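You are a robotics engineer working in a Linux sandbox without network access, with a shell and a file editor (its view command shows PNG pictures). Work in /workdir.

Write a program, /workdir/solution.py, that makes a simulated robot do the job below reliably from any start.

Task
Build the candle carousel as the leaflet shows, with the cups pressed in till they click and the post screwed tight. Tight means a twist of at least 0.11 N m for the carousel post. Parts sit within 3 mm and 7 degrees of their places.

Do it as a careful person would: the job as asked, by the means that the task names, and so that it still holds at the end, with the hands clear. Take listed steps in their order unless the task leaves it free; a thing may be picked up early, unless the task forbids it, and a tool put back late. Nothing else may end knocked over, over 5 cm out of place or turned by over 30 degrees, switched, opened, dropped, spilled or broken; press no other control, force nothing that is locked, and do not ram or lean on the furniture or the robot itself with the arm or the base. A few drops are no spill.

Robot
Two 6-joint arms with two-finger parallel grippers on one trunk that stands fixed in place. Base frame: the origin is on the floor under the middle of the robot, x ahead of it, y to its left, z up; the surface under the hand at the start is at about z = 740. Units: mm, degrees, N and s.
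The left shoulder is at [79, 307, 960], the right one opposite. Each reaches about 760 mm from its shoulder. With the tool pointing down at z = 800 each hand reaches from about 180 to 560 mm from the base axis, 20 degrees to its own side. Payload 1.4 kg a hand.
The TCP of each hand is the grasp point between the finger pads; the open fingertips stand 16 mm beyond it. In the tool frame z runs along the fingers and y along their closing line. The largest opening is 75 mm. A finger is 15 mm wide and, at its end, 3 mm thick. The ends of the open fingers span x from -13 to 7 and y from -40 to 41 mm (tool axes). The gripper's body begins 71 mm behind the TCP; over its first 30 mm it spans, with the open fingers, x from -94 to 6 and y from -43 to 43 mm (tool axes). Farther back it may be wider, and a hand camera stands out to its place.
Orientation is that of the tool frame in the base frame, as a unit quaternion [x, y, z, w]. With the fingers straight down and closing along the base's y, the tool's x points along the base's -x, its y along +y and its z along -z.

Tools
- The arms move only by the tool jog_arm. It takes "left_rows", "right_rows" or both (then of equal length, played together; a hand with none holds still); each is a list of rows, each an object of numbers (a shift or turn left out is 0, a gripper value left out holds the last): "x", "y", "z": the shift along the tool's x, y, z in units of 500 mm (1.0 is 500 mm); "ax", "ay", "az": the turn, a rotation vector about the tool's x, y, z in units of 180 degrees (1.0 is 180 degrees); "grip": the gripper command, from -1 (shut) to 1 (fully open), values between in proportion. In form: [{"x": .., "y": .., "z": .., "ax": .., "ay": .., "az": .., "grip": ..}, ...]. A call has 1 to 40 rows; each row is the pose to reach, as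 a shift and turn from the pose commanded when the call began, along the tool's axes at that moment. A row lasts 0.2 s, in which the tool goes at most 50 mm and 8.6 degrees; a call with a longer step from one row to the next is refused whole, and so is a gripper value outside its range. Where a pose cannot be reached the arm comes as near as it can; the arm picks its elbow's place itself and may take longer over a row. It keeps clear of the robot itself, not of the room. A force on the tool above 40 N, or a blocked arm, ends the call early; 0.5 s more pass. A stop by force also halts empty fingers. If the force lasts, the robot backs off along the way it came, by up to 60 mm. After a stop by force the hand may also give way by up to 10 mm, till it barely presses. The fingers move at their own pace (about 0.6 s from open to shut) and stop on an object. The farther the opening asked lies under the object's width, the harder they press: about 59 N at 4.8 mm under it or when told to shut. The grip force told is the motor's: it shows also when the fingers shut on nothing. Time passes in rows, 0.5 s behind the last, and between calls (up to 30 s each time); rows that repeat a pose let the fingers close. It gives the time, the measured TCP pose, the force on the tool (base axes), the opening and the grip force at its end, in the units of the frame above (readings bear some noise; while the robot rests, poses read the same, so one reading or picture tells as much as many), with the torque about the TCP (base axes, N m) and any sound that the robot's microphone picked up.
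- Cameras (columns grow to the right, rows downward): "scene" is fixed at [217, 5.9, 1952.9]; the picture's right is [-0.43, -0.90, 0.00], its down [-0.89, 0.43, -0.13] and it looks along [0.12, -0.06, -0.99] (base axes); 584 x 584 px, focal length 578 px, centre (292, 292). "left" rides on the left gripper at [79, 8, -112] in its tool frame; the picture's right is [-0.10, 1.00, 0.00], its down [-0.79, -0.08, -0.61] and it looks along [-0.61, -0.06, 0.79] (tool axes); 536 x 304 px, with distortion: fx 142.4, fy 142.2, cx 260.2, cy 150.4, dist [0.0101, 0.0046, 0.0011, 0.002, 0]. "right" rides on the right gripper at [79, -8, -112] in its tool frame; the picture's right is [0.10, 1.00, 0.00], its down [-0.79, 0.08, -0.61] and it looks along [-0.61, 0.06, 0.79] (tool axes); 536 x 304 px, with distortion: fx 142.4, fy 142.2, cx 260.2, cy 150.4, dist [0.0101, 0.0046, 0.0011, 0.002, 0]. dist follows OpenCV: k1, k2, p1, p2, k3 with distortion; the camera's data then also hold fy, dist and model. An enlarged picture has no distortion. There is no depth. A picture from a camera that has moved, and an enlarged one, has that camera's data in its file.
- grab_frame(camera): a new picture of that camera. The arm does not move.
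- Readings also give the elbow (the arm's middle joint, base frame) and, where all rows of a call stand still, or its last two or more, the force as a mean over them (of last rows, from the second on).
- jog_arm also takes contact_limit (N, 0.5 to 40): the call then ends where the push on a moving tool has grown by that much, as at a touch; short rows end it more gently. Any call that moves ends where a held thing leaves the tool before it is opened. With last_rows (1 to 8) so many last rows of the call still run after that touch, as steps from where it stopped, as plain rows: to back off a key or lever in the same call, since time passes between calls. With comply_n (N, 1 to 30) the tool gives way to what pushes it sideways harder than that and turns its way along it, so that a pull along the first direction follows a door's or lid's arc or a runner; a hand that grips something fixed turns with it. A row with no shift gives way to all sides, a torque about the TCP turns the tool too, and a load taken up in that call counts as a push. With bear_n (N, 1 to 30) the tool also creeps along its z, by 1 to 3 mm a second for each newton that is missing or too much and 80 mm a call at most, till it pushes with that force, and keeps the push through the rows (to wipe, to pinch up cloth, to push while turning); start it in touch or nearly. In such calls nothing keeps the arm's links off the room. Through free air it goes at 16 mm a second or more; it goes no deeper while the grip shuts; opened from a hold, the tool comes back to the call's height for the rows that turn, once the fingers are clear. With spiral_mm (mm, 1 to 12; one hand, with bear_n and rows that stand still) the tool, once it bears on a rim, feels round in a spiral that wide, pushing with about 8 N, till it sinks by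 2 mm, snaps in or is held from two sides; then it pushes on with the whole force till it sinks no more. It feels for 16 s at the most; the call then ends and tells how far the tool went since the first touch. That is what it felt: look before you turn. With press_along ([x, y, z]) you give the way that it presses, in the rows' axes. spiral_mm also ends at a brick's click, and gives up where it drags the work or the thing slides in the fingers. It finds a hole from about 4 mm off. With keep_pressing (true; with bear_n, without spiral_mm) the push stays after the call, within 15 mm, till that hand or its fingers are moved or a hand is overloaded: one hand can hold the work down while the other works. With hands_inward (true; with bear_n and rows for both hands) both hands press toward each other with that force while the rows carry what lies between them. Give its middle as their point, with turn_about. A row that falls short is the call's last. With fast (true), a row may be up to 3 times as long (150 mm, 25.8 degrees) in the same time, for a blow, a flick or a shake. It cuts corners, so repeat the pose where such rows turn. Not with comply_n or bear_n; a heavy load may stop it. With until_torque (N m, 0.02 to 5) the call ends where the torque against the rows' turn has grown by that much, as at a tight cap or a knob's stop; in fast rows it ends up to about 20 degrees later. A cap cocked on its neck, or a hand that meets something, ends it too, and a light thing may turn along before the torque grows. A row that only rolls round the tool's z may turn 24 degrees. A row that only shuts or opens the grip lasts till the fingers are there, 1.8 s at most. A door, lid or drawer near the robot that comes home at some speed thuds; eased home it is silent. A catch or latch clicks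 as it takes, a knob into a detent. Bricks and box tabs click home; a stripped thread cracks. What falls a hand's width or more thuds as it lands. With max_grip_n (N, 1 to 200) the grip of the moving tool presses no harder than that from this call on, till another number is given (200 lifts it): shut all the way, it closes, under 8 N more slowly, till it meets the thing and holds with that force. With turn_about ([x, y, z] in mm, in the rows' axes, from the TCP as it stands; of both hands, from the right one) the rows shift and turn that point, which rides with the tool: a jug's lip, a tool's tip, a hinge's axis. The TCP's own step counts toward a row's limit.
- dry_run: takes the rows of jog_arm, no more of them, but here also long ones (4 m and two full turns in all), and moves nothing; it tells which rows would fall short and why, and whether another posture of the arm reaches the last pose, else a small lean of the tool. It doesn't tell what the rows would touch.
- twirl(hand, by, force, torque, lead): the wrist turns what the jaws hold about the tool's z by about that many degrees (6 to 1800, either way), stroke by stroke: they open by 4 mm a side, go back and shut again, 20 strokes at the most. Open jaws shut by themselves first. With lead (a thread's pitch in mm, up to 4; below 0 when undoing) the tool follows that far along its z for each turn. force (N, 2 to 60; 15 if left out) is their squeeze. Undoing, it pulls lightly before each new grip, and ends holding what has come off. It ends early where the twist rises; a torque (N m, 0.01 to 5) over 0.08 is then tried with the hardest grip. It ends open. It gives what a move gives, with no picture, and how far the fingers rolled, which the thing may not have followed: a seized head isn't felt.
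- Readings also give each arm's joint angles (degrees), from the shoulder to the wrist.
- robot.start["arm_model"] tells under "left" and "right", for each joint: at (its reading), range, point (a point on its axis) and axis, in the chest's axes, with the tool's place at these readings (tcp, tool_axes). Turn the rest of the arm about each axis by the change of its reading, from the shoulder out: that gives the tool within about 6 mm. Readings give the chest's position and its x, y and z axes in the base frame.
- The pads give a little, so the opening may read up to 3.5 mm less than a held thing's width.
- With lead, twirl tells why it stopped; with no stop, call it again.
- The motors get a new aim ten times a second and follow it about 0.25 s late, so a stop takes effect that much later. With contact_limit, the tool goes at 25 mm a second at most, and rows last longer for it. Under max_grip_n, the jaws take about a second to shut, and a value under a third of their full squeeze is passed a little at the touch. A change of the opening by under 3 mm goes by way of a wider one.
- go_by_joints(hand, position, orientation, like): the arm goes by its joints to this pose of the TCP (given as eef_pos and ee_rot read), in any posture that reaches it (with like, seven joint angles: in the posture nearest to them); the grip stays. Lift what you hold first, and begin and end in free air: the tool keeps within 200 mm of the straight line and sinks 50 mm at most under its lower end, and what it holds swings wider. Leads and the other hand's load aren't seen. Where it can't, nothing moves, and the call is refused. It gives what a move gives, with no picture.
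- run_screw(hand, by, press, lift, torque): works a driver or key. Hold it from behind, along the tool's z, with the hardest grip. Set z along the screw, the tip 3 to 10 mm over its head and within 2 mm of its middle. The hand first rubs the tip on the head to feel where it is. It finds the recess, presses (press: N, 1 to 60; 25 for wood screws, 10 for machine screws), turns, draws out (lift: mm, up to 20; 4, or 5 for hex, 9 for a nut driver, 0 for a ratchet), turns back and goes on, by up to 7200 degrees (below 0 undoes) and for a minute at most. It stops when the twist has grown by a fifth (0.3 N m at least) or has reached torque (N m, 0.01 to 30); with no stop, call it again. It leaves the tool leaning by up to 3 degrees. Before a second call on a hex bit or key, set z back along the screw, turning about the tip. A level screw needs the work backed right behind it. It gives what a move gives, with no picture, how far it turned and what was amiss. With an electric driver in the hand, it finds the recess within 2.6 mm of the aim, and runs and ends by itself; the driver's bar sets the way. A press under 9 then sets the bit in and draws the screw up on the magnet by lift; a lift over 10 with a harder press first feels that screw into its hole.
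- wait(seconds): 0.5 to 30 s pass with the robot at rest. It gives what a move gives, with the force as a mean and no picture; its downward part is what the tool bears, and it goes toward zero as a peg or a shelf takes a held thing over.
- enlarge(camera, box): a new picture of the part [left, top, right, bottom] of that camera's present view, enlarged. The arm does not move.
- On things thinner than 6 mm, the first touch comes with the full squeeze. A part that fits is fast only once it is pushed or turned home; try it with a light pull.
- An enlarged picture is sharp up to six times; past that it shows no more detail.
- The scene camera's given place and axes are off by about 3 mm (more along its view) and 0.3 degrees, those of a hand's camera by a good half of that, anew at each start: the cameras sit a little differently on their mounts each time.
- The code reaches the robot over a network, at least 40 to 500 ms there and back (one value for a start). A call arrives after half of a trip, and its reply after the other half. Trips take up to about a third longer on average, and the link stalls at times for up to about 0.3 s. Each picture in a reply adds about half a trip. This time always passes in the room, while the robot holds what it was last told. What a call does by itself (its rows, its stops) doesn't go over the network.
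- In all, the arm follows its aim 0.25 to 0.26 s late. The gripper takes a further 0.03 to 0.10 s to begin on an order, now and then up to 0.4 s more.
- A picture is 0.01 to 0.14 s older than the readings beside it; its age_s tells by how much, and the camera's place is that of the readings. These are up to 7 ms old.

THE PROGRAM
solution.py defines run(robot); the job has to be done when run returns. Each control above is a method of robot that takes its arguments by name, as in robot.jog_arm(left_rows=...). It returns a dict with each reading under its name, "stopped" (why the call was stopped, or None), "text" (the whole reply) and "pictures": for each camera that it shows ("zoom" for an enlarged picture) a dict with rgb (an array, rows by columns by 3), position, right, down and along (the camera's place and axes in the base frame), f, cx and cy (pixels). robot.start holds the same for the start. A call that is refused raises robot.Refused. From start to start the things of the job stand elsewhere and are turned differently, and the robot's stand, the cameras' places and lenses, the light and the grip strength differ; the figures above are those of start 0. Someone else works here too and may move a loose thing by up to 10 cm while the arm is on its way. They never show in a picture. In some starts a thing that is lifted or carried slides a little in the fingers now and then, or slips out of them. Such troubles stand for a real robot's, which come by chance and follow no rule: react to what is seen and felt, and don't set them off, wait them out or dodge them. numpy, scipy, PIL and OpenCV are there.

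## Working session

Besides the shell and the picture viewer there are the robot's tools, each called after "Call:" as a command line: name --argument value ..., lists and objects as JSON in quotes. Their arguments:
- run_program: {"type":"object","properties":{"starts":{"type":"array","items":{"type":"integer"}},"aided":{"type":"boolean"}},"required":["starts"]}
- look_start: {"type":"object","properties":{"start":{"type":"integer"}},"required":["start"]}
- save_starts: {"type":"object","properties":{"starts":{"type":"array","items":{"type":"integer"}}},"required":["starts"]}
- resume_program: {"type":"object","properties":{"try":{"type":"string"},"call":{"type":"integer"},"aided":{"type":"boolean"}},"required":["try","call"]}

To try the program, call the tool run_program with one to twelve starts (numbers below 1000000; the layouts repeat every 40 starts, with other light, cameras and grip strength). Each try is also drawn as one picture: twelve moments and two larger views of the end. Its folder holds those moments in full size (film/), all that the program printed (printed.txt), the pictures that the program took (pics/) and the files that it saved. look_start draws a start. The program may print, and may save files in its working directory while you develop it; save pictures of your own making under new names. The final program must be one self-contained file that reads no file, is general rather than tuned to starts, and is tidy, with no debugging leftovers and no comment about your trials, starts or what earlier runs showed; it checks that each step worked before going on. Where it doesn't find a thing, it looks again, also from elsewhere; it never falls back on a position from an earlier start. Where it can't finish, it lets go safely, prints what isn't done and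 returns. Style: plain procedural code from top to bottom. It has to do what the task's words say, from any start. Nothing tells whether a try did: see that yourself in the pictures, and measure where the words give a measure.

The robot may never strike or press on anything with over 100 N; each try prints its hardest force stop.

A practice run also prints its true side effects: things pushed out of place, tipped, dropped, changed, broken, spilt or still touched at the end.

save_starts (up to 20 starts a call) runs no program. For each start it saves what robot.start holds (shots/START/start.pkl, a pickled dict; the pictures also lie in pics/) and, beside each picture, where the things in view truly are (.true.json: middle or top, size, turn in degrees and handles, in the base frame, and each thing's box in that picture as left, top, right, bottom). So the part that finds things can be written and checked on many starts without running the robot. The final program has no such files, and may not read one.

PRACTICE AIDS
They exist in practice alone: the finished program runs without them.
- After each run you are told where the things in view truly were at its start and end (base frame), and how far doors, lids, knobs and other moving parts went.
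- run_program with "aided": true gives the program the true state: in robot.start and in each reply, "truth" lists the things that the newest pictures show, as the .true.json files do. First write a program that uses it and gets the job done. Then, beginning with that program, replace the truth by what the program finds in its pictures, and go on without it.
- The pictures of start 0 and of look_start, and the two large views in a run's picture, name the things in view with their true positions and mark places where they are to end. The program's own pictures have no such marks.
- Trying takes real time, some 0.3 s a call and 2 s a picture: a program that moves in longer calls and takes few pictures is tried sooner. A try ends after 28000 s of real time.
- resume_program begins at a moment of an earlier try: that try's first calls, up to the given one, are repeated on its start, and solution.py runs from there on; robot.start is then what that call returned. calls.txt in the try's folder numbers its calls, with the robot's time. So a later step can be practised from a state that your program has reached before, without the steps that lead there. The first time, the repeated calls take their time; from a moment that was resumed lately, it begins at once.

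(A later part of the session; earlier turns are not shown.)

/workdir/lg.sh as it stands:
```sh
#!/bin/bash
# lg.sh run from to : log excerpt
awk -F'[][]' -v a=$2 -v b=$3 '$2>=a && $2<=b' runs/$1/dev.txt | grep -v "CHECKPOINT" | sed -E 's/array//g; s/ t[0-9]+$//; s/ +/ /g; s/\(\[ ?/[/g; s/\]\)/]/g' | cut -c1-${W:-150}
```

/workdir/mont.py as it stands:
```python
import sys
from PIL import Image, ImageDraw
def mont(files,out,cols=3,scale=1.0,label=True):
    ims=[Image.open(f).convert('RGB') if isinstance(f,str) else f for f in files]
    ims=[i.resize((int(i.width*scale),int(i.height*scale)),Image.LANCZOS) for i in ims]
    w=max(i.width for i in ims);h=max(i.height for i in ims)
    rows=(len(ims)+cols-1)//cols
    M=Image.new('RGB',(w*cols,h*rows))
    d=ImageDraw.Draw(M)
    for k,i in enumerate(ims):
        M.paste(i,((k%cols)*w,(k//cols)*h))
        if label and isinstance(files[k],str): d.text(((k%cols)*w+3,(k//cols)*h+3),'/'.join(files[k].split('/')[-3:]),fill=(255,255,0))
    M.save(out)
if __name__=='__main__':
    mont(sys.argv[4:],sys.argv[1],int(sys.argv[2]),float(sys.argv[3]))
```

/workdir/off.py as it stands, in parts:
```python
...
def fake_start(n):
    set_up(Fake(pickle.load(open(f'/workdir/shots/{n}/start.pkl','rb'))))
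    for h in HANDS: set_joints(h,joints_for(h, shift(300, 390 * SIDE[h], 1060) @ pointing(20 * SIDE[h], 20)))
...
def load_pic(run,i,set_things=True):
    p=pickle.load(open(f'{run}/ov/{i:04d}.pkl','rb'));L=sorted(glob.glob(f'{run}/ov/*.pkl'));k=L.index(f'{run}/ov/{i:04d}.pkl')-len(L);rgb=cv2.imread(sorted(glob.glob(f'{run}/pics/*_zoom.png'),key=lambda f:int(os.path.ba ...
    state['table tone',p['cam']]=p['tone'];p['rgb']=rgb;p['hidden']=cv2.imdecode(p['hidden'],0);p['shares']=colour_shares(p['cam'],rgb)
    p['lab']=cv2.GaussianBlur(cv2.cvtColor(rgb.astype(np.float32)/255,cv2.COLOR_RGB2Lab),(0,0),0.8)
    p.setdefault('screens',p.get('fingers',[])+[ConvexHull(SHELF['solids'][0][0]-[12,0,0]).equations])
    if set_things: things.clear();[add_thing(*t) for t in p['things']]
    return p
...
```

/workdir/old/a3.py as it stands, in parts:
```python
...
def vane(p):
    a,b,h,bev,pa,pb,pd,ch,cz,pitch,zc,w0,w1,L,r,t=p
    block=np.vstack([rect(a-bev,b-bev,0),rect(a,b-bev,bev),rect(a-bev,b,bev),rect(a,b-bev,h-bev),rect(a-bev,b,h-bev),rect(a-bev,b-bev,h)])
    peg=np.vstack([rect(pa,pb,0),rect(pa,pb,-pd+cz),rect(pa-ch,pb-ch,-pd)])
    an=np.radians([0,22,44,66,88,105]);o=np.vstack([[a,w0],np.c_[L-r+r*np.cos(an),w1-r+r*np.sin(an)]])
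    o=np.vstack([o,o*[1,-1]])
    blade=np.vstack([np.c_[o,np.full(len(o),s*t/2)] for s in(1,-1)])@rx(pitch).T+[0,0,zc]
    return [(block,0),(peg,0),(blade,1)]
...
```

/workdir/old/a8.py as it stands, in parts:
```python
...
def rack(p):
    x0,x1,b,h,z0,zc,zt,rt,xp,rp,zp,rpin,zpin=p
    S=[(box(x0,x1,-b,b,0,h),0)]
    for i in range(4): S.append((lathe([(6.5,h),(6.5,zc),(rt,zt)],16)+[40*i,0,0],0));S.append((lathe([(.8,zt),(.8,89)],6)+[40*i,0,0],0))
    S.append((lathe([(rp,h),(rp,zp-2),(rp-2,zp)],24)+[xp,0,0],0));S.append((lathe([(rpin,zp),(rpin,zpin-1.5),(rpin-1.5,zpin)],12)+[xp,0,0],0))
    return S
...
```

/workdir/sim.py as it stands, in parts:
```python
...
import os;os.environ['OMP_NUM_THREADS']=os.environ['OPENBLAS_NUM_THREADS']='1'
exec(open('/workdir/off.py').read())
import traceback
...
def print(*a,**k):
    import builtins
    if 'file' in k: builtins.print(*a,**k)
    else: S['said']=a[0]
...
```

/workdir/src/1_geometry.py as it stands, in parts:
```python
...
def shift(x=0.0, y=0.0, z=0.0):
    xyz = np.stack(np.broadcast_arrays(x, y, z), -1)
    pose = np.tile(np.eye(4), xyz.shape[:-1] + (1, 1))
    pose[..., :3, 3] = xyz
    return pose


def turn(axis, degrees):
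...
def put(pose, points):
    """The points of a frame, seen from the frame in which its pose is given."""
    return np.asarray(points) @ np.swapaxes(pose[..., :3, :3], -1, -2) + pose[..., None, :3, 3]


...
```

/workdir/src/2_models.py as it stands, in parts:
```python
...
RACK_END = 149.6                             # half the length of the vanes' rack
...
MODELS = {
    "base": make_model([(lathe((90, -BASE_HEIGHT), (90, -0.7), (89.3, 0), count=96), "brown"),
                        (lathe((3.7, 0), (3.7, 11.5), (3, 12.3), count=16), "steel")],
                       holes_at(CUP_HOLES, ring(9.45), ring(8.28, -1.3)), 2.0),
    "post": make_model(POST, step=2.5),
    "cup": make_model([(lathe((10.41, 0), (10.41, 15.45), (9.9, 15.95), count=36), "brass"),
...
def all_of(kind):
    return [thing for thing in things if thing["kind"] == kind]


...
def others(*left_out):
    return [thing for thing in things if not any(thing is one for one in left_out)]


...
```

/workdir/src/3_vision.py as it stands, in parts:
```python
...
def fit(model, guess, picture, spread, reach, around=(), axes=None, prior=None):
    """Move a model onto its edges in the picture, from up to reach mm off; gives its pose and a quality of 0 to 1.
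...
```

Call:
run_program --starts '[0,2,4,5,6,16]' --aided true

```text
start 0: the program ran to its end; ended at 179 s after 73 calls; force stops 0; side effects: none; picture: runs/037_start0/film.png
truly, at the start (base frame, mm): carousel base middle [369.0, -172.0, 756.0], turned 15.0 degrees; small red candle middle [451.0, 220.0, 788.0], turned -109.0 degrees; small red candle middle [438.0, 182.0, 788.0], turned -109.0 degrees; small red candle middle [425.0, 145.0, 788.0], turned -109.0 degrees; small red candle middle [413.0, 107.0, 788.0], turned -109.0 degrees; rotor hub middle [326.0, -535.0, 762.0], turned -116.0 degrees; rotor vane middle [504.0, -337.0, 770.0], turned 0.0 degrees; rotor vane middle [423.0, -615.0, 750.0], turned 62.0 degrees; rotor vane middle [554.0, -455.0, 750.0], turned -167.0 degrees; rotor vane middle [611.0, -288.0, 750.0], turned 26.0 degrees; rotor vane middle [366.0, -365.0, 750.0], turned 78.0 degrees; rotor vane middle [573.0, -609.0, 750.0], turned -29.0 degrees; candle cup middle [284.0, 120.0, 754.0], turned -8.0 degrees; candle cup middle [606.0, -103.0, 754.0], turned -114.0 degrees; candle cup middle [645.0, 92.0, 754.0], turned 111.0 degrees; candle cup middle [589.0, -170.0, 754.0], turned 166.0 degrees
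truly, at the end (base frame, mm): carousel base middle [443.0, -215.0, 756.0], turned 19.0 degrees; small red candle middle [451.0, 220.0, 788.0], turned -109.0 degrees; small red candle middle [438.0, 182.0, 788.0], turned -109.0 degrees; small red candle middle [425.0, 145.0, 788.0], turned -109.0 degrees; small red candle middle [413.0, 107.0, 788.0], turned -109.0 degrees; rotor hub middle [326.0, -535.0, 762.0], turned -116.0 degrees; rotor vane middle [504.0, -337.0, 770.0], turned 0.0 degrees; rotor vane middle [423.0, -615.0, 750.0], turned 62.0 degrees; rotor vane middle [554.0, -455.0, 750.0], turned -167.0 degrees; rotor vane middle [611.0, -288.0, 750.0], turned 26.0 degrees; rotor vane middle [366.0, -365.0, 750.0], turned 78.0 degrees; rotor vane middle [573.0, -609.0, 750.0], turned -29.0 degrees; candle cup middle [284.0, 120.0, 754.0], turned -8.0 degrees; candle cup middle [606.0, -103.0, 754.0], turned -114.0 degrees; candle cup middle [645.0, 92.0, 754.0], turned 111.0 degrees; candle cup middle [589.0, -170.0, 754.0], turned 166.0 degrees
^^^^^^^
  File "solution.py", line 2296, in experiment
    set_up(robot);survey();state['step']='post'
                  ~~~~~~^^
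  File "solution.py", line 2239, in survey
    r=_survey();dump_things();log('table',state['table'].ravel());checkpoint('survey');return r
  File "solution.py", line 1180, in survey
    calibrate_arm(hand, base, [220, 220, 260])
    ~~~~~~~~~~~~~^^^^^^^^^^^^^^^^^^^^^^^^^^^^^
  File "solution.py", line 1143, in calibrate_arm
    raise Trouble(f"the {hand} camera does not see the base well enough")
<run_path>.Trouble: the left camera does not see the base well enough

start 2: the program ran to its end; ended at 382 s after 191 calls; force stops 0; side effects: none; picture: runs/037_start2/film.png
truly, at the start (base frame, mm): carousel base middle [533.0, -10.0, 756.0], turned 138.0 degrees; small red candle middle [570.0, 358.0, 788.0], turned -88.0 degrees; small red candle middle [571.0, 318.0, 788.0], turned -88.0 degrees; small red candle middle [573.0, 278.0, 788.0], turned -88.0 degrees; small red candle middle [574.0, 238.0, 788.0], turned -88.0 degrees; rotor hub middle [382.0, -216.0, 762.0], turned -94.0 degrees; rotor vane middle [612.0, -206.0, 750.0], turned 78.0 degrees; rotor vane middle [590.0, -409.0, 750.0], turned 87.0 degrees; rotor vane middle [362.0, -114.0, 750.0], turned -98.0 degrees; rotor vane middle [572.0, -328.0, 770.0], turned 6.0 degrees; rotor vane middle [427.0, -419.0, 750.0], turned 139.0 degrees; rotor vane middle [468.0, -305.0, 750.0], turned 76.0 degrees; candle cup middle [370.0, 196.0, 754.0], turned 149.0 degrees; candle cup middle [336.0, 302.0, 754.0], turned -107.0 degrees; candle cup middle [483.0, 331.0, 754.0], turned 146.0 degrees; candle cup middle [342.0, 407.0, 754.0], turned -126.0 degrees
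truly, at the end (base frame, mm): carousel base middle [533.0, -10.0, 756.0], turned 138.0 degrees; small red candle middle [570.0, 358.0, 788.0], turned -88.0 degrees; small red candle middle [571.0, 318.0, 788.0], turned -88.0 degrees; small red candle middle [573.0, 278.0, 788.0], turned -88.0 degrees; small red candle middle [574.0, 238.0, 788.0], turned -88.0 degrees; rotor hub middle [382.0, -216.0, 762.0], turned -94.0 degrees; rotor vane middle [612.0, -206.0, 750.0], turned 78.0 degrees; rotor vane middle [590.0, -409.0, 750.0], turned 87.0 degrees; rotor vane middle [362.0, -114.0, 750.0], turned -98.0 degrees; rotor vane middle [565.0, -325.0, 761.0], turned 2.0 degrees; rotor vane middle [427.0, -419.0, 750.0], turned 139.0 degrees; rotor vane middle [468.0, -305.0, 750.0], turned 76.0 degrees; candle cup middle [370.0, 196.0, 754.0], turned 149.0 degrees; candle cup middle [336.0, 302.0, 754.0], turned -107.0 degrees; candle cup middle [483.0, 331.0, 754.0], turned 146.0 degrees; candle cup middle [342.0, 407.0, 754.0], turned -126.0 degrees

start 4: the program ran to its end; ended at 165 s after 67 calls; force stops 0; side effects: none; picture: runs/037_start4/film.png
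truly, at the start (base frame, mm): carousel base middle [407.0, -97.0, 756.0], turned -149.0 degrees; small red candle middle [443.0, 262.0, 788.0], turned -102.0 degrees; small red candle middle [435.0, 223.0, 788.0], turned -102.0 degrees; small red candle middle [427.0, 184.0, 788.0], turned -102.0 degrees; small red candle middle [419.0, 145.0, 788.0], turned -102.0 degrees; rotor hub middle [258.0, -343.0, 762.0], turned -159.0 degrees; rotor vane middle [290.0, -470.0, 750.0], turned -137.0 degrees; rotor vane middle [203.0, -10.0, 750.0], turned 106.0 degrees; rotor vane middle [479.0, -313.0, 750.0], turned 160.0 degrees; rotor vane middle [377.0, -630.0, 750.0], turned -94.0 degrees; rotor vane middle [481.0, -424.0, 750.0], turned 77.0 degrees; rotor vane middle [404.0, -541.0, 770.0], turned -3.0 degrees; candle cup middle [275.0, 188.0, 754.0], turned 147.0 degrees; candle cup middle [523.0, 263.0, 754.0], turned -32.0 degrees; candle cup middle [432.0, 396.0, 754.0], turned -126.0 degrees; candle cup middle [242.0, -214.0, 754.0], turned 119.0 degrees
truly, at the end (base frame, mm): carousel base middle [407.0, -97.0, 756.0], turned -149.0 degrees; small red candle middle [443.0, 262.0, 788.0], turned -102.0 degrees; small red candle middle [435.0, 223.0, 788.0], turned -102.0 degrees; small red candle middle [427.0, 184.0, 788.0], turned -102.0 degrees; small red candle middle [419.0, 145.0, 788.0], turned -102.0 degrees; rotor hub middle [258.0, -343.0, 762.0], turned -159.0 degrees; rotor vane middle [290.0, -470.0, 750.0], turned -137.0 degrees; rotor vane middle [203.0, -10.0, 750.0], turned 106.0 degrees; rotor vane middle [479.0, -313.0, 750.0], turned 160.0 degrees; rotor vane middle [377.0, -630.0, 750.0], turned -94.0 degrees; rotor vane middle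 [481.0, -424.0, 750.0], turned 77.0 degrees; rotor vane middle [404.0, -541.0, 770.0], turned -3.0 degrees; candle cup middle [275.0, 188.0, 754.0], turned 147.0 degrees; candle cup middle [523.0, 263.0, 754.0], turned -32.0 degrees; candle cup middle [432.0, 396.0, 754.0], turned -126.0 degrees; candle cup middle [242.0, -214.0, 754.0], turned 119.0 degrees

start 5: the program ran to its end; ended at 450 s after 303 calls; force stops 0; side effects: none; picture: runs/037_start5/film.png
truly, at the start (base frame, mm): carousel base middle [475.0, -22.0, 756.0], turned 97.0 degrees; small red candle middle [554.0, 312.0, 788.0], turned -105.0 degrees; small red candle middle [544.0, 273.0, 788.0], turned -105.0 degrees; small red candle middle [533.0, 234.0, 788.0], turned -105.0 degrees; small red candle middle [523.0, 196.0, 788.0], turned -105.0 degrees; rotor hub middle [432.0, -245.0, 762.0], turned 88.0 degrees; rotor vane middle [428.0, -368.0, 750.0], turned -57.0 degrees; rotor vane middle [658.0, -44.0, 750.0], turned -53.0 degrees; rotor vane middle [619.0, -243.0, 750.0], turned -127.0 degrees; rotor vane middle [552.0, -375.0, 770.0], turned 0.0 degrees; rotor vane middle [435.0, -451.0, 750.0], turned 141.0 degrees; rotor vane middle [586.0, -526.0, 750.0], turned -111.0 degrees; candle cup middle [630.0, 309.0, 754.0], turned 133.0 degrees; candle cup middle [423.0, 365.0, 754.0], turned 5.0 degrees; candle cup middle [590.0, 386.0, 754.0], turned 32.0 degrees; candle cup middle [333.0, 98.0, 754.0], turned -122.0 degrees
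truly, at the end (base frame, mm): carousel base middle [475.0, -22.0, 756.0], turned 97.0 degrees; small red candle middle [554.0, 312.0, 788.0], turned -105.0 degrees; small red candle middle [544.0, 273.0, 788.0], turned -105.0 degrees; small red candle middle [533.0, 234.0, 788.0], turned -105.0 degrees; small red candle middle [523.0, 196.0, 788.0], turned -105.0 degrees; rotor hub middle [432.0, -245.0, 762.0], turned 88.0 degrees; rotor vane middle [428.0, -368.0, 750.0], turned -57.0 degrees; rotor vane middle [658.0, -44.0, 750.0], turned -53.0 degrees; rotor vane middle [619.0, -243.0, 750.0], turned -127.0 degrees; rotor vane middle [553.0, -373.0, 770.0], turned 0.0 degrees; rotor vane middle [435.0, -451.0, 750.0], turned 141.0 degrees; rotor vane middle [586.0, -526.0, 750.0], turned -111.0 degrees; candle cup middle [630.0, 309.0, 754.0], turned 133.0 degrees; candle cup middle [423.0, 365.0, 754.0], turned 5.0 degrees; candle cup middle [590.0, 386.0, 754.0], turned 32.0 degrees; candle cup middle [333.0, 98.0, 754.0], turned -122.0 degrees

start 6: the program ran to its end; ended at 568 s after 323 calls; force stops 0; side effects: none; picture: runs/037_start6/film.png
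truly, at the start (base frame, mm): carousel base middle [405.0, -140.0, 756.0], turned -51.0 degrees; small red candle middle [554.0, 213.0, 788.0], turned -91.0 degrees; small red candle middle [553.0, 173.0, 788.0], turned -91.0 degrees; small red candle middle [552.0, 133.0, 788.0], turned -91.0 degrees; small red candle middle [551.0, 93.0, 788.0], turned -91.0 degrees; rotor hub middle [336.0, -355.0, 762.0], turned -89.0 degrees; rotor vane middle [453.0, -325.0, 770.0], turned 0.0 degrees; rotor vane middle [522.0, -398.0, 750.0], turned 40.0 degrees; rotor vane middle [525.0, -487.0, 750.0], turned 144.0 degrees; rotor vane middle [343.0, -580.0, 750.0], turned 122.0 degrees; rotor vane middle [274.0, -462.0, 750.0], turned -9.0 degrees; rotor vane middle [500.0, -629.0, 750.0], turned -3.0 degrees; candle cup middle [253.0, 279.0, 754.0], turned 117.0 degrees; candle cup middle [443.0, 266.0, 754.0], turned -100.0 degrees; candle cup middle [382.0, 289.0, 754.0], turned -165.0 degrees; candle cup middle [240.0, 42.0, 754.0], turned -89.0 degrees
truly, at the end (base frame, mm): carousel base middle [405.0, -140.0, 756.0], turned -51.0 degrees; small red candle middle [554.0, 213.0, 788.0], turned -91.0 degrees; small red candle middle [553.0, 173.0, 788.0], turned -91.0 degrees; small red candle middle [552.0, 133.0, 788.0], turned -91.0 degrees; small red candle middle [551.0, 93.0, 788.0], turned -91.0 degrees; rotor hub middle [336.0, -355.0, 762.0], turned -89.0 degrees; rotor vane middle [447.0, -322.0, 770.0], turned 1.0 degrees; rotor vane middle [522.0, -398.0, 750.0], turned 40.0 degrees; rotor vane middle [525.0, -487.0, 750.0], turned 144.0 degrees; rotor vane middle [343.0, -580.0, 750.0], turned 122.0 degrees; rotor vane middle [274.0, -462.0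, 750.0], turned -9.0 degrees; rotor vane middle [500.0, -629.0, 750.0], turned -3.0 degrees; candle cup middle [253.0, 279.0, 754.0], turned 117.0 degrees; candle cup middle [443.0, 266.0, 754.0], turned -100.0 degrees; candle cup middle [382.0, 289.0, 754.0], turned -165.0 degrees; candle cup middle [240.0, 42.0, 754.0], turned -89.0 degrees

start 16: the program ran to its end; ended at 522 s after 319 calls; force stops 0; side effects: none; picture: runs/037_start16/film.png
truly, at the start (base frame, mm): carousel base middle [358.0, 5.0, 756.0], turned 91.0 degrees; small red candle middle [427.0, 338.0, 788.0], turned -88.0 degrees; small red candle middle [429.0, 298.0, 788.0], turned -88.0 degrees; small red candle middle [430.0, 258.0, 788.0], turned -88.0 degrees; small red candle middle [431.0, 218.0, 788.0], turned -88.0 degrees; rotor hub middle [230.0, -296.0, 762.0], turned -93.0 degrees; rotor vane middle [253.0, -398.0, 750.0], turned -17.0 degrees; rotor vane middle [353.0, -555.0, 750.0], turned -153.0 degrees; rotor vane middle [408.0, -399.0, 750.0], turned -121.0 degrees; rotor vane middle [489.0, -394.0, 750.0], turned 48.0 degrees; rotor vane middle [509.0, -319.0, 750.0], turned -29.0 degrees; rotor vane middle [379.0, -466.0, 770.0], turned -4.0 degrees; candle cup middle [274.0, 242.0, 754.0], turned 135.0 degrees; candle cup middle [490.0, 78.0, 754.0], turned 32.0 degrees; candle cup middle [188.0, 193.0, 754.0], turned -176.0 degrees; candle cup middle [251.0, -155.0, 754.0], turned 53.0 degrees
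truly, at the end (base frame, mm): carousel base middle [358.0, 5.0, 756.0], turned 91.0 degrees; small red candle middle [427.0, 338.0, 788.0], turned -88.0 degrees; small red candle middle [429.0, 298.0, 788.0], turned -88.0 degrees; small red candle middle [430.0, 258.0, 788.0], turned -88.0 degrees; small red candle middle [431.0, 218.0, 788.0], turned -88.0 degrees; rotor hub middle [230.0, -296.0, 762.0], turned -93.0 degrees; rotor vane middle [253.0, -398.0, 750.0], turned -17.0 degrees; rotor vane middle [353.0, -555.0, 750.0], turned -153.0 degrees; rotor vane middle [408.0, -399.0, 750.0], turned -121.0 degrees; rotor vane middle [489.0, -394.0, 750.0], turned 48.0 degrees; rotor vane middle [509.0, -319.0, 750.0], turned -29.0 degrees; rotor vane middle [376.0, -467.0, 770.0], turned -5.0 degrees; candle cup middle [274.0, 242.0, 754.0], turned 135.0 degrees; candle cup middle [490.0, 78.0, 754.0], turned 32.0 degrees; candle cup middle [188.0, 193.0, 754.0], turned -176.0 degrees; candle cup middle [251.0, -155.0, 754.0], turned 53.0 degrees
```

```bash
cd /workdir && W=150 ./lg.sh 037_start4 48 70 | grep -v "recognise \(vane\|cup\|hub\|full\)"; W=150 ./lg.sh 037_start0 52 75 | grep -v "recognise \(vane\|cup\|hub\|full\)";  python mont.py /tmp/m.png 3 0.9 $(ls runs/037_start4/ov/*base.png | tail -6) $(ls runs/037_start0/ov/*base.png | tail -6); cat /tmp/sim_a.txt
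```

```text
[52] recognise base pic 52 [407. -92. 756.] q 0.80 ([403.9, -93.1, 757.7], [78., -1., 1.])
[52] costs [23. 47. 46. 47. 48. 47. 48. 47. 46.]
[52] offsets [-1.69 0.07 1.41 2.34 -0.55 1.09] [2.6 0.4 0.8] [ 0.01 0.14 -1.07 0.23 -0.92 0.38] [-2.6 -0.4 -5.2] [406.37 -92.57] 77.6
[54] recognise base pic 54 [406. -93. 756.] q 0.84 ([410.4, -90.7, 755.9], [167., 0., 0.])
[54] costs [25. 49. 48. 50. 50. 50. 50. 50. 49. 48.]
[54] offsets [-1.62 0.07 1.42 2.34 -0.55 1.07] [2.7 1. 0.8] [ 0.12 -0.01 -0.06 -0.66 -0.94 0.57] [-2.7 -1. -1.8] [405.95 -92.37] 77.6
[56] recognise base pic 56 [406. -92. 756.] q 0.82 ([403.7, -94.4, 757.5], [78., 0., 1.])
[56] costs [32. 56. 55. 56. 56. 56. 56. 56. 54. 56. 54.]
[56] offsets [-1.57 0.07 1.42 2.34 -0.55 1.07] [2.7 1.3 0.8] [ 0.23 -0.05 -0.18 -0.58 -0.83 0.76] [-2.7 -1.3 -2.8] [405.68 -92.44] 77.5
[59] recognise base pic 59 [406. -92. 756.] q 0.87 ([403.3, -91. , 758.2], [78., 0., -0.])
[59] costs [33. 57. 57. 57. 58. 57. 57. 57. 56. 58. 55. 58.]
[59] offsets [-1.58 0.13 0.78 2.96 -0.58 1.09] [ 2.9 1.4 -1.7] [ 0.3 -0.05 -0.18 -0.58 -0.83 0.76] [-2.9 -1.4 -2.8] [405.27 -92.16] 77.6
[61] recognise base pic 61 [405. -92. 756.] q 0.87 ([405.7, -92.3, 757. ], [78., 1., 0.])
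[61] costs [35. 59. 59. 59. 60. 60. 60. 59. 59. 60. 58. 60. 60.]
[61] offsets [-1.54 0.31 0.68 2.94 -0.53 1.12] [ 2.8 1.5 -1. ] [ 0.3 -0.05 -0.18 -0.58 -0.83 0.76] [-2.8 -1.5 -2.8] [405.35 -92.25] 77.6
[63] recognise base pic 63 [405. -92. 756.] q 0.77 ([405.2, -91. , 754.9], [78., -0., -0.])
[63] costs [36. 60. 60. 60. 61. 61. 61. 60. 60. 61. 60. 61. 61. 61.]
[63] offsets [-1.56 0.37 0.69 2.93 -0.57 1.1 ] [ 2.9 1.4 -0.4] [ 0.32 -0.05 -0.18 -0.58 -0.83 0.76] [-2.9 -1.4 -2.8] [405.21 -92.08] 77.6
[63] THING base [405.2 -92.1 756.2] [78. 0. 0.] done err [-1.79 4.92 0.15] true yaw -149.0 tilt 0
[63] THING leaflet [ 718.5 -167.1 872.5] [8. 0. 0.] 
[63] THING candle rack [416.3 184.8 750.3] [-101. 1. -0.] 
[63] THING vane rack [ 377.1 -409.2 750.4] [88. 0. -0.] 
[63] THING hub [ 250.8 -334.3 759.7] [21. 1. 1.] err [-7.24 8.71 -2.32] true yaw -159.0 tilt 0
[63] THING cup [259.8 194.7 755.3] [-2. 0. 1.] err [-15.22 6.67 1.32] true yaw 147.0 tilt 0
[63] THING cup [511. 275.1 754.1] [3. 0. 0.] err [-11.96 12.09 0.06] true yaw -32.0 tilt 0
[63] THING cup [416.7 403.7 755.5] [-1. 1. 0.] err [-15.3 7.74 1.45] true yaw -126.0 tilt 0
[63] THING cup [ 233.4 -203.6 754.6] [-4. 0. -0.] err [-8.56 10.41 0.65] true yaw 119.0 tilt 0
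[63] THING vane [ 480. -312. 751.9] [162. -4. -76.] err [1.04 1.04 1.91] true yaw 160.0 tilt 76
[63] THING vane [ 484.1 -422.2 752.2] [ 79. -5. -76.] err [3.12 1.77 2.15] true yaw 77.0 tilt 76
[63] THING vane [ 291.1 -465.8 747.6] [-136. -4. -75.] err [ 1.12 4.17 -2.42] true yaw -137.0 tilt 76
[63] THING vane [193.6 -11.5 754.7] [107. -3. -74.] err [-9.43 -1.53 4.74] true yaw 106.0 tilt 76
[63] THING vane [ 382.2 -624.3 745.1] [-93. -4. -75.] err [ 5.18 5.67 -4.93] true yaw -94.0 tilt 76
[63] THING vane [ 509.8 -393.5 746.7] [159. 9. -87.] err [28.78 30.51 -3.29] true yaw 77.0 tilt 76
[63] THING post [400.7 99.6 840. ] [-101. 1. -0.] 
[63] THING candle [433.1 272.6 783.1] [-101. 1. -0.] err [-9.94 10.61 -4.92] true yaw -102.0 tilt 0
[63] THING candle [425.6 233.3 782.4] [-101. 1. -0.] err [-9.35 10.31 -5.64] true yaw -102.0 tilt 0
[63] THING candle [418.2 194. 781.7] [-101. 1. -0.] err [-8.76 10.01 -6.35] true yaw -102.0 tilt 0
[63] THING candle [410.8 154.7 780.9] [-101. 1. -0.] err [-8.18 9.7 -7.06] true yaw -102.0 tilt 0
[63] table [ 124. -728. 908. 528.]
[66] not in rack
[67] END real 182 s cpu 39 s rss 253
[52] recognise base pic 52 [ 369. -177. 756.] q 0.80 ([368.3, -175.9, 757.8], [59., -0., 0.])
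[52] costs [23. 47. 45. 47. 47. 47. 47. 47. 47.]
[52] offsets [-0.83 0.53 0.97 0.27 -1.63 -1.98] [ 0.6 -1.5 -0.1] [-0.47 0.33 -1.09 1.37 1.06 -2.54] [-0.6 1.5 -4. ] [ 369.53 -176.43] 59.3
[54] recognise base pic 54 [ 370. -176. 756.] q 0.86 ([370.8, -175.7, 756.6], [59., 0., -0.])
[54] costs [24. 49. 46. 49. 49. 49. 48. 49. 48. 48.]
[54] offsets [-0.8 0.53 0.97 0.28 -1.63 -1.99] [ 0.6 -1. -0.1] [-0.41 0.23 -0.85 1.18 1.03 -2.38] [-0.6 1. -3.6] [ 369.32 -176.15] 59.2
[56] recognise base pic 56 [ 369. -176. 756.] q 0.89 ([369.9, -173.7, 756.1], [59., 0., 1.])
[56] costs [30. 55. 52. 55. 55. 55. 55. 55. 54. 54. 53.]
[56] offsets [-0.78 0.53 0.96 0.28 -1.63 -1.99] [ 0.5 -1. -0.1] [-0.43 0.15 -0.69 1.11 1.04 -2.45] [-0.5 1. -3.3] [ 369.17 -176.14] 59.2
[59] recognise base pic 59 [ 369. -176. 756.] q 0.89 ([366.5, -173.9, 758.3], [60., -0., -0.])
[59] costs [33. 57. 54. 57. 58. 57. 57. 57. 57. 57. 57. 57.]
[59] offsets [-0.83 0.62 0.21 0.99 -1.7 -1.95] [ 0.8 -0.9 -2.8] [-0.3 0.15 -0.69 1.11 1.04 -2.45] [-0.8 0.9 -3.3] [ 368.66 -175.58] 59.4
[61] recognise base pic 61 [ 369. -176. 756.] q 0.25 ([405.7, -194.3, 758.7], [13., -6., -4.])
[63] recognise base pic 63 [ 369. -176. 756.] q 0.43 ([464.7, -258.1, 761.6], [71., -8., -1.])
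[65] recognise base pic 65 [ 369. -176. 756.] q 0.39 ([417.1, -237.8, 758.5], [128., -3., -7.])
[67] recognise base pic 67 [ 369. -176. 756.] q 0.46 ([464.5, -250.1, 757.6], [37., -3., 5.])
[69] recognise base pic 69 [ 369. -176. 756.] q 0.28 ([485.4, -267.8, 759.3], [37., -2., 1.])
[71] recognise base pic 71 [ 369. -176. 756.] q 0.04 ([213.6, -148.8, 756.6], [27., 2., -0.])
[73] recognise base pic 73 [ 369. -176. 756.] q 0.53 ([451.1, -245.5, 744.9], [150., -4., -3.])
[73] Traceback (most recent call last):
[73] END real 204 s cpu 38 s rss 253
0 ok c821 p19 t6 74s 
1 ok c835 p20 t6 79s 
2 FAIL c633 p15 t4 34s  || CRASH KeyError('id')
3 FAIL c679 p19 t3 63s  || CRASH KeyError('id')
5 FAIL c532 p15 t2 33s  || CRASH KeyError('id')
4 ok c784 p20 t4 72s 
```

View /tmp/m.png

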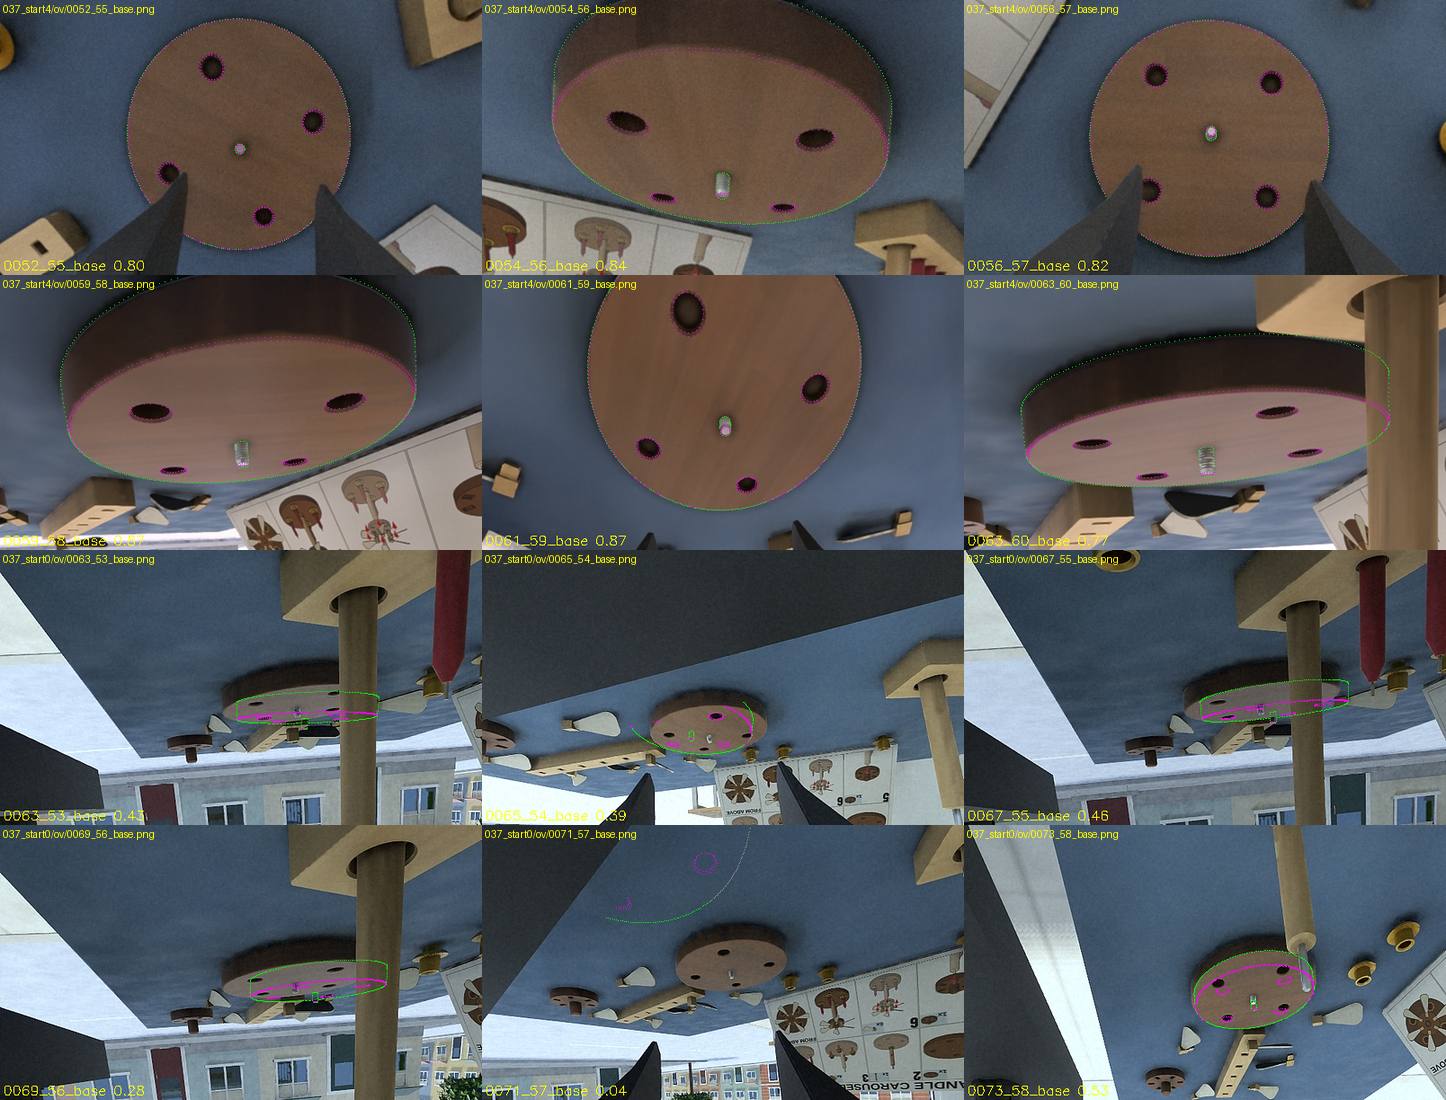

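```bash
cd /workdir && for s in 2 5 6 16; do echo == $s; grep -E "TRY|TRUTH|rack lies|TROUBLE|not in|thud" runs/037_start$s/dev.txt | sed -E 's/ +/ /g' | cut -c1-140; done; grep "recognise vane pic" runs/037_start4/dev.txt | sed -E 's/array//g; s/ +/ /g' | cut -c1-130
```

```text
== 2
[76] TRY pitch 3 vane [ 7.3 3.7 -0.1] []
[80] rack lies 0.87 hangs 0.32
[80] TRUTH False [] [([571.0, -328.0, 787.0], 1)]
[100] TRY pitch 0 vane [ 7. 3.4 -0.2] []
[104] rack lies 0.80 hangs 0.32
[104] TRUTH False [] [([569.0, -328.0, 789.0], 1)]
[125] TRY pitch 5.5 vane [ 7. 3.5 -0.7] []
[129] rack lies 0.88 hangs 0.34
[129] TRUTH False [] [([571.0, -327.0, 787.0], 3)]
[149] TRY pitch 0 vane [ 6.5 3.3 -0.5] []
[153] rack lies 0.87 hangs 0.36
[153] TRUTH False [] [([565.0, -327.0, 790.0], 2)]
[173] TRY pitch -5 vane [ 6.6 3.6 -0.5] []
[177] rack lies 0.89 hangs 0.36
[177] TRUTH False [] [([564.0, -326.0, 792.0], 5)]
[190] not in rack
== 5
[78] TRY pitch 3 vane [-0.1 4.2 -0.9] []
[82] rack lies 0.83 hangs 0.31
[82] TRUTH False [] [([552.0, -377.0, 790.0], 2)]
[100] TRY pitch 0 vane [-0.9 3.2 -0.4] []
[104] rack lies 0.78 hangs 0.48
[104] TRUTH False [] [([552.0, -374.0, 786.0], 1)]
[126] TRY pitch 5.5 vane [-0.9 3.1 -0.6] []
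[130] rack lies 0.84 hangs 0.43
[130] TRUTH False [] [([555.0, -376.0, 784.0], 4)]
[149] TRY pitch 0 vane [-0.8 3.1 -0.4] []
[153] rack lies 0.80 hangs 0.51
[153] TRUTH False [] [([551.0, -374.0, 788.0], 2)]
[173] TRY pitch -5 vane [-0.2 4.5 4.3] []
[177] rack lies 0.84 hangs 0.33
[177] TRUTH False [] [([552.0, -374.0, 794.0], 7)]
[195] TRY pitch 0 vane [ 0.2 4.3 -0.7] []
[199] rack lies 0.85 hangs 0.32
[199] TRUTH False [] [([553.0, -373.0, 791.0], 1)]
[220] TRY pitch 4 vane [-0.4 3.4 -0.3] []
[224] rack lies 0.82 hangs 0.49
[224] TRUTH False [] [([554.0, -373.0, 784.0], 3)]
[244] TRY pitch 0 vane [ 0.1 4.2 -1.2] []
[248] rack lies 0.83 hangs 0.30
[248] TRUTH False [] [([553.0, -371.0, 792.0], 2)]
[267] TRY pitch -3 vane [-0.5 3.2 -0.3] []
[271] rack lies 0.82 hangs 0.48
[271] TRUTH False [] [([551.0, -373.0, 788.0], 3)]
[291] TRY pitch 0 vane [-0.2 3.6 -1.2] []
[295] rack lies 0.79 hangs 0.25
[295] TRUTH False [] [([552.0, -374.0, 789.0], 1)]
== 6
[76] TRY pitch 3 vane [ 0.5 4.8 -0.8] []
[80] rack lies 0.84 hangs 0.50
[80] TRUTH False [] [([456.0, -324.0, 792.0], 1)]
[98] TRY pitch 0 vane [-0.7 3.1 -0.1] []
[102] rack lies 0.63 hangs 0.55
[102] TRUTH False [] [([451.0, -325.0, 788.0], 4)]
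[121] TROUBLE the fingers missed the vane
[137] TRY pitch 0 vane [ 1.4 4.2 -0.8] []
[141] rack lies 0.84 hangs 0.87
[141] TRUTH True [] [([450.0, -324.0, 792.0], 1)]
[145] rack lies 0.89 hangs 0.89
[145] TRUTH True [] [([449.0, -326.0, 789.0], 1)]
[149] rack lies 0.87 hangs 0.89
[149] TRUTH True [] [([447.0, -325.0, 791.0], 3)]
[153] rack lies 0.86 hangs 0.88
[153] TRUTH True [] [([451.0, -325.0, 789.0], 1)]
[157] rack lies 0.82 hangs 0.90
[157] TRUTH True [] [([443.0, -325.0, 786.0], 4)]
[161] rack lies 0.88 hangs 0.89
[161] TRUTH True [] [([453.0, -325.0, 789.0], 3)]
[162] TROUBLE a vane sticks in its rack
[176] TRY pitch -5 vane [0.2 3.6 0.3] []
[180] rack lies 0.26 hangs 0.58
[180] TRUTH True [] [([445.0, -324.0, 789.0], 8)]
[184] rack lies 0.63 hangs 0.55
[184] TRUTH False [] [([450.0, -325.0, 790.0], 3)]
[205] TRY pitch 0 vane [ 0.4 3.3 -0.6] []
[209] rack lies 0.86 hangs 0.84
[209] TRUTH False [] [([453.0, -325.0, 792.0], 1)]
[229] TRY pitch 4 vane [ 0.1 3. -0.1] []
[233] rack lies 0.64 hangs 0.17
[233] TRUTH False [] [([450.0, -325.0, 788.0], 2)]
[254] TRY pitch 0 vane [ 0.2 2.8 -0.6] []
[258] rack lies 0.56 hangs 0.53
[258] TRUTH False [] [([448.0, -323.0, 790.0], 2)]
[278] TRY pitch -3 vane [ 0.3 2.8 -0.3] []
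[282] rack lies 0.36 hangs 0.71
[282] TRUTH True [] [([446.0, -324.0, 791.0], 7)]
[286] rack lies 0.41 hangs 0.77
[286] TRUTH True [] [([449.0, -323.0, 789.0], 4)]
[290] rack lies 0.44 hangs 0.65
[290] TRUTH True [] [([447.0, -323.0, 790.0], 6)]
[294] rack lies 0.65 hangs 0.54
[294] TRUTH False [] [([451.0, -323.0, 790.0], 2)]
[312] TRY pitch 0 vane [ 0.1 3. -0.2] []
[316] rack lies 0.55 hangs 0.51
[316] TRUTH False [] [([449.0, -323.0, 789.0], 3)]
== 16
[76] TRY pitch 3 vane [-3.5 2.9 -0.1] []
[80] rack lies 0.83 hangs 0.82
[80] TRUTH False [] [([379.0, -466.0, 788.0], 2)]
[100] TRY pitch 0 vane [-3.7 2.8 -0.5] []
[104] rack lies 0.85 hangs 0.77
[104] TRUTH False [] [([378.0, -467.0, 792.0], 3)]
[124] TRY pitch 5.5 vane [-3.7 2.5 -0.5] []
[128] rack lies 0.83 hangs 0.88
[128] TRUTH True [] [([379.0, -467.0, 784.0], 4)]
[132] rack lies 0.87 hangs 0.82
[132] TRUTH False [] [([375.0, -466.0, 792.0], 1)]
[152] TRY pitch 0 vane [-3.6 2.9 -0.3] []
[156] rack lies 0.74 hangs 0.59
[156] TRUTH False [] [([378.0, -467.0, 790.0], 1)]
[176] TRY pitch -5 vane [-3.7 2.8 -0.4] []
[180] rack lies 0.90 hangs 0.86
[180] TRUTH False [] [([371.0, -466.0, 790.0], 6)]
[201] TRY pitch 0 vane [-3.8 2.7 -0.4] []
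[205] rack lies 0.85 hangs 0.76
[205] TRUTH False [] [([376.0, -466.0, 791.0], 1)]
[225] TRY pitch 4 vane [-3.9 2.6 -0.5] []
[229] rack lies 0.85 hangs 0.82
[229] TRUTH False [] [([377.0, -468.0, 790.0], 1)]
[248] TRY pitch 0 vane [-3.8 2.6 -0.3] []
[252] rack lies 0.85 hangs 0.87
[252] TRUTH True [] [([377.0, -469.0, 791.0], 2)]
[256] rack lies 0.86 hangs 0.85
[256] TRUTH False [] [([377.0, -469.0, 791.0], 2)]
[276] TRY pitch -3 vane [-3.9 2.6 -0.6] []
[280] rack lies 0.82 hangs 0.86
[280] TRUTH True [] [([371.0, -466.0, 789.0], 3)]
[284] rack lies 0.82 hangs 0.80
[284] TRUTH False [] [([378.0, -468.0, 790.0], 1)]
[306] TRY pitch 0 vane [-3.7 3.5 -0.6] []
[310] rack lies 0.47 hangs 0.38
[310] TRUTH False [] [([376.0, -468.0, 793.0], 1)]
[50] recognise vane pic 40 [897. 249. 755.] q 0.19 (([911.6, 280.4, 767.5]), ([166., -15., -33.])) t103
[50] recognise vane pic 46 [ 126. -337. 755.] q 0.00 t105
[50] recognise vane pic 49 [ 481. -408. 755.] q 0.90 (([ 484.1, -422.2, 752.2]), ([ 79., -5., -76.])) t105
[50] recognise vane pic 50 [ 472. -313. 755.] q 0.94 (([ 480. , -312. , 751.9]), ([162., -4., -76.])) t106
[50] recognise vane pic 39 [600. 58. 755.] q 0.33 (([615.6, 14.6, 751.7]), ([ 97., 6., 144.])) t109
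[50] recognise vane pic 44 [184. 2. 755.] q 0.94 (([193.6, -11.5, 754.7]), ([107., -3., -74.])) t110
[50] recognise vane pic 47 [ 126. -282. 755.] q 0.00 t111
[50] recognise vane pic 43 [ 284. -475. 755.] q 0.95 (([ 291.1, -465.8, 747.6]), ([-136., -4., -75.])) t111
[50] recognise vane pic 43 [ 382. -631. 755.] q 0.92 (([ 382.2, -624.3, 745.1]), ([-93., -4., -75.])) t111
[50] recognise vane pic 39 [785. 273. 755.] q 0.52 (([771.1, 276.4, 766.2]), ([179., -23., -35.])) t113
[50] recognise vane pic 46 [ 479. -383. 755.] q 0.78 (([ 509.8, -393.5, 746.7]), ([159., 9., -87.])) t114
[50] recognise vane pic 43 [ 431. -546. 755.] q 0.81 (([ 411.7, -539.4, 759. ]), ([-1., 2., -0.])) t115
[50] recognise vane pic 36 [ 463. -289. 755.] q 0.89 (([ 479.9, -306. , 741.7]), ([156., -10., -69.])) t115
[50] recognise vane pic 36 [560. 51. 755.] q 0.71 (([582.2, 34.5, 749.1]), ([-153., 7., 146.])) t117
[50] recognise vane pic 43 [ 157. -450. 755.] q 0.00 t119
[50] recognise vane pic 43 [ 438. -303. 755.] q 0.67 (([ 455.5, -278.2, 754.6]), ([-120., 22., -68.])) t120
[50] recognise vane pic 43 [ 462. -421. 755.] q 0.95 (([ 479. , -414.2, 747.2]), ([ 80., -4., -79.])) t120
[66] recognise vane pic 66 [194. -12. 755.] q 0.95 (([197.6, -7.8, 751.5]), ([107., -5., -75.])) t179
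```

```bash
cd /workdir && cat > /tmp/t1.py <<'E'
exec(open('/workdir/off.py').read())
fake_start(6);ims=[]
for s in (6,16,5):
    run=f'/workdir/runs/037_start{s}'
    for f in sorted(glob.glob(run+'/ov/*_0_rack.png')):
        i=int(os.path.basename(f)[:4]);p=load_pic(run,i);rack=all_of('vane rack')[0];vane=max(all_of('vane'),key=lambda v:v['pose'][2,3])
        slot=put(inv(rack['pose']),[vane['pose'][:3,3]])[0,0];far=-np.copysign(RACK_END,slot)
        out=[]
        for lift in (0,9,18):
            g=rack['pose']@shift(far)@turn(Y,np.degrees(lift/(far-slot)))@shift(-far)
            pose,q=fit(MODELS['vane rack'],g,p,(3,3,3,3,2,2),5,others(rack))
            out.append((q,(put(pose,[(slot,0,25.6)])-put(rack['pose'],[(slot,0,25.6)]))[0]))
        pose,q=fit(MODELS['vane'],vane['pose'],p,(2,2,2,2,2,2),3)
        print(s,i,'slot %.0f'%slot,' | '.join('%.2f %s'%(q,d.round(0)) for q,d in out),'vane q %.2f'%q)
        if s==6 and i in(80,102,141,180,184,233,258,282,286,290,294,316): ims.append(f)
os.system('cd /workdir; python mont.py /tmp/m.png 3 0.9 '+' '.join(ims))
E
python /tmp/t1.py
```

```text
6 80 slot 122 0.84 [ 0. -2. -0.] | 0.85 [ 0. -2. -0.] | 0.86 [ 0. -2. -0.] vane q 0.95
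6 102 slot 131 0.66 [-2.  3.  7.] | 0.53 [-2. -3. 13.] | 0.56 [-2. -2. 13.] vane q 0.83
6 141 slot 125 0.85 [ 0. -1. -0.] | 0.84 [ 0. -1. -0.] | 0.85 [ 0. -1. -0.] vane q 0.92
6 145 slot 123 0.89 [-0. -1. -1.] | 0.87 [-1. -1. -0.] | 0.89 [-1. -1. -0.] vane q 0.96
6 149 slot 125 0.89 [-1. -1. -0.] | 0.90 [-1. -1. -0.] | 0.89 [-1. -1. -0.] vane q 0.92
6 153 slot 124 0.86 [-1. -1. -0.] | 0.84 [-1. -1.  0.] | 0.89 [-1. -1.  0.] vane q 0.92
6 157 slot 125 0.80 [-4. -3. 11.] | 0.90 [-4. -0.  9.] | 0.89 [-4. -0.  9.] vane q 0.87
6 161 slot 126 0.88 [1. 1. 0.] | 0.90 [ 1.  1. -0.] | 0.89 [ 1.  1. -0.] vane q 0.97
6 180 slot 122 0.36 [-2.  4. 11.] | 0.64 [-2. -5.  7.] | 0.64 [-2. -5.  7.] vane q 0.85
6 184 slot 121 0.67 [ 1. -5. -8.] | 0.67 [ 1. -5. -8.] | 0.54 [ 1. -3.  0.] vane q 0.90
6 209 slot 123 0.81 [ 0. -1. -3.] | 0.82 [ 0. -1. -3.] | 0.85 [ 0. -1. -3.] vane q 0.92
6 233 slot 131 0.71 [ 0.  2. -0.] | 0.71 [ 0.  2. -0.] | 0.71 [ 0.  3. -0.] vane q 0.86
6 258 slot 130 0.65 [-2.  1. -8.] | 0.61 [-1. -4.  1.] | 0.63 [-1. -3.  1.] vane q 0.90
6 282 slot 126 0.38 [-1.  2.  7.] | 0.73 [-1. -1. 13.] | 0.72 [-1. -1. 13.] vane q 0.87
6 286 slot 125 0.40 [ 1. -0.  5.] | 0.79 [ 2. -1. 12.] | 0.76 [ 2. -1. 12.] vane q 0.87
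6 290 slot 124 0.76 [ 0. -2. 10.] | 0.76 [ 0. -2. 10.] | 0.76 [ 0. -2. 10.] vane q 0.91
6 294 slot 125 0.67 [ 1. -1. -3.] | 0.65 [ 2. -2.  4.] | 0.70 [ 2. -7.  5.] vane q 0.96
6 316 slot 131 0.55 [-1.  3.  8.] | 0.52 [-1. -2. 14.] | 0.51 [-1. -2. 14.] vane q 0.85
16 80 slot -125 0.80 [-0.  0. -4.] | 0.81 [ 0.  2. -1.] | 0.80 [-0.  2. -2.] vane q 0.86
16 104 slot -126 0.86 [0. 1. 1.] | 0.85 [0. 2. 1.] | 0.85 [0. 2. 1.] vane q 0.98
16 128 slot -125 0.90 [-0.  1. 13.] | 0.90 [-0.  1. 13.] | 0.88 [-0.  1. 13.] vane q 0.87
16 132 slot -125 0.87 [ 1. -1.  1.] | 0.87 [ 1. -1.  1.] | 0.88 [ 1. -1.  1.] vane q 0.97
16 156 slot -126 0.74 [-0.  2.  0.] | 0.74 [-0.  2.  0.] | 0.57 [ 3.  3. 19.] vane q 0.47
16 180 slot -126 0.89 [-5.  0. 14.] | 0.88 [-5.  0. 14.] | 0.88 [-5.  0. 14.] vane q 0.88
16 205 slot -126 0.83 [-1. -1.  1.] | 0.85 [-1. -1.  1.] | 0.83 [-1. -1.  1.] vane q 0.97
16 229 slot -132 0.85 [-0. -5.  1.] | 0.85 [-0. -5.  1.] | 0.85 [-0. -5.  1.] vane q 0.94
16 252 slot -129 0.87 [-0. -2.  1.] | 0.88 [-0. -2.  1.] | 0.88 [ 0. -2.  1.] vane q 0.91
16 256 slot -128 0.84 [ 0. -2.  1.] | 0.85 [ 0. -2.  1.] | 0.85 [ 0. -2.  1.] vane q 0.95
16 280 slot -124 0.90 [-4.  3. 14.] | 0.88 [-4.  3. 14.] | 0.90 [-4.  3. 14.] vane q 0.88
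16 284 slot -126 0.82 [1. 1. 0.] | 0.82 [1. 1. 0.] | 0.83 [1. 1. 1.] vane q 0.97
16 310 slot -127 0.56 [ 1.  2. -9.] | 0.52 [ 1.  2. -9.] | 0.47 [1. 6. 1.] vane q 0.92
5 82 slot -26 0.84 [-1. -1.  0.] | 0.83 [-1. -1.  1.] | 0.82 [-1. -1.  1.] vane q 0.94
5 104 slot -26 0.81 [0. 0. 0.] | 0.79 [0. 0. 0.] | 0.77 [0. 0. 1.] vane q 0.94
5 130 slot -26 0.84 [-0. -0.  1.] | 0.84 [-0. -0.  1.] | 0.84 [-0. -0.  1.] vane q 0.94
5 153 slot -26 0.81 [ 0. -0.  0.] | 0.78 [0. 0. 1.] | 0.75 [0. 0. 1.] vane q 0.90
5 177 slot -26 0.84 [-1. -1. -0.] | 0.81 [-1. -1. -0.] | 0.73 [-1.  0.  1.] vane q 0.95
5 199 slot -25 0.85 [-0. -1. -1.] | 0.84 [-0. -2. -1.] | 0.78 [-0. -2. -1.] vane q 0.95
5 224 slot -24 0.84 [-1.  1.  1.] | 0.84 [-1.  1.  1.] | 0.80 [-1.  1.  1.] vane q 0.95
5 248 slot -25 0.84 [ 0. -2. -1.] | 0.80 [ 0. -2. -1.] | 0.71 [-0. -1.  1.] vane q 0.94
5 271 slot -24 0.81 [-0.  1.  0.] | 0.79 [-0.  2.  1.] | 0.79 [-0.  2.  1.] vane q 0.92
5 295 slot -25 0.78 [-0. -1. -1.] | 0.77 [-0. -1. -1.] | 0.76 [-0. -1. -0.] vane q 0.93
```

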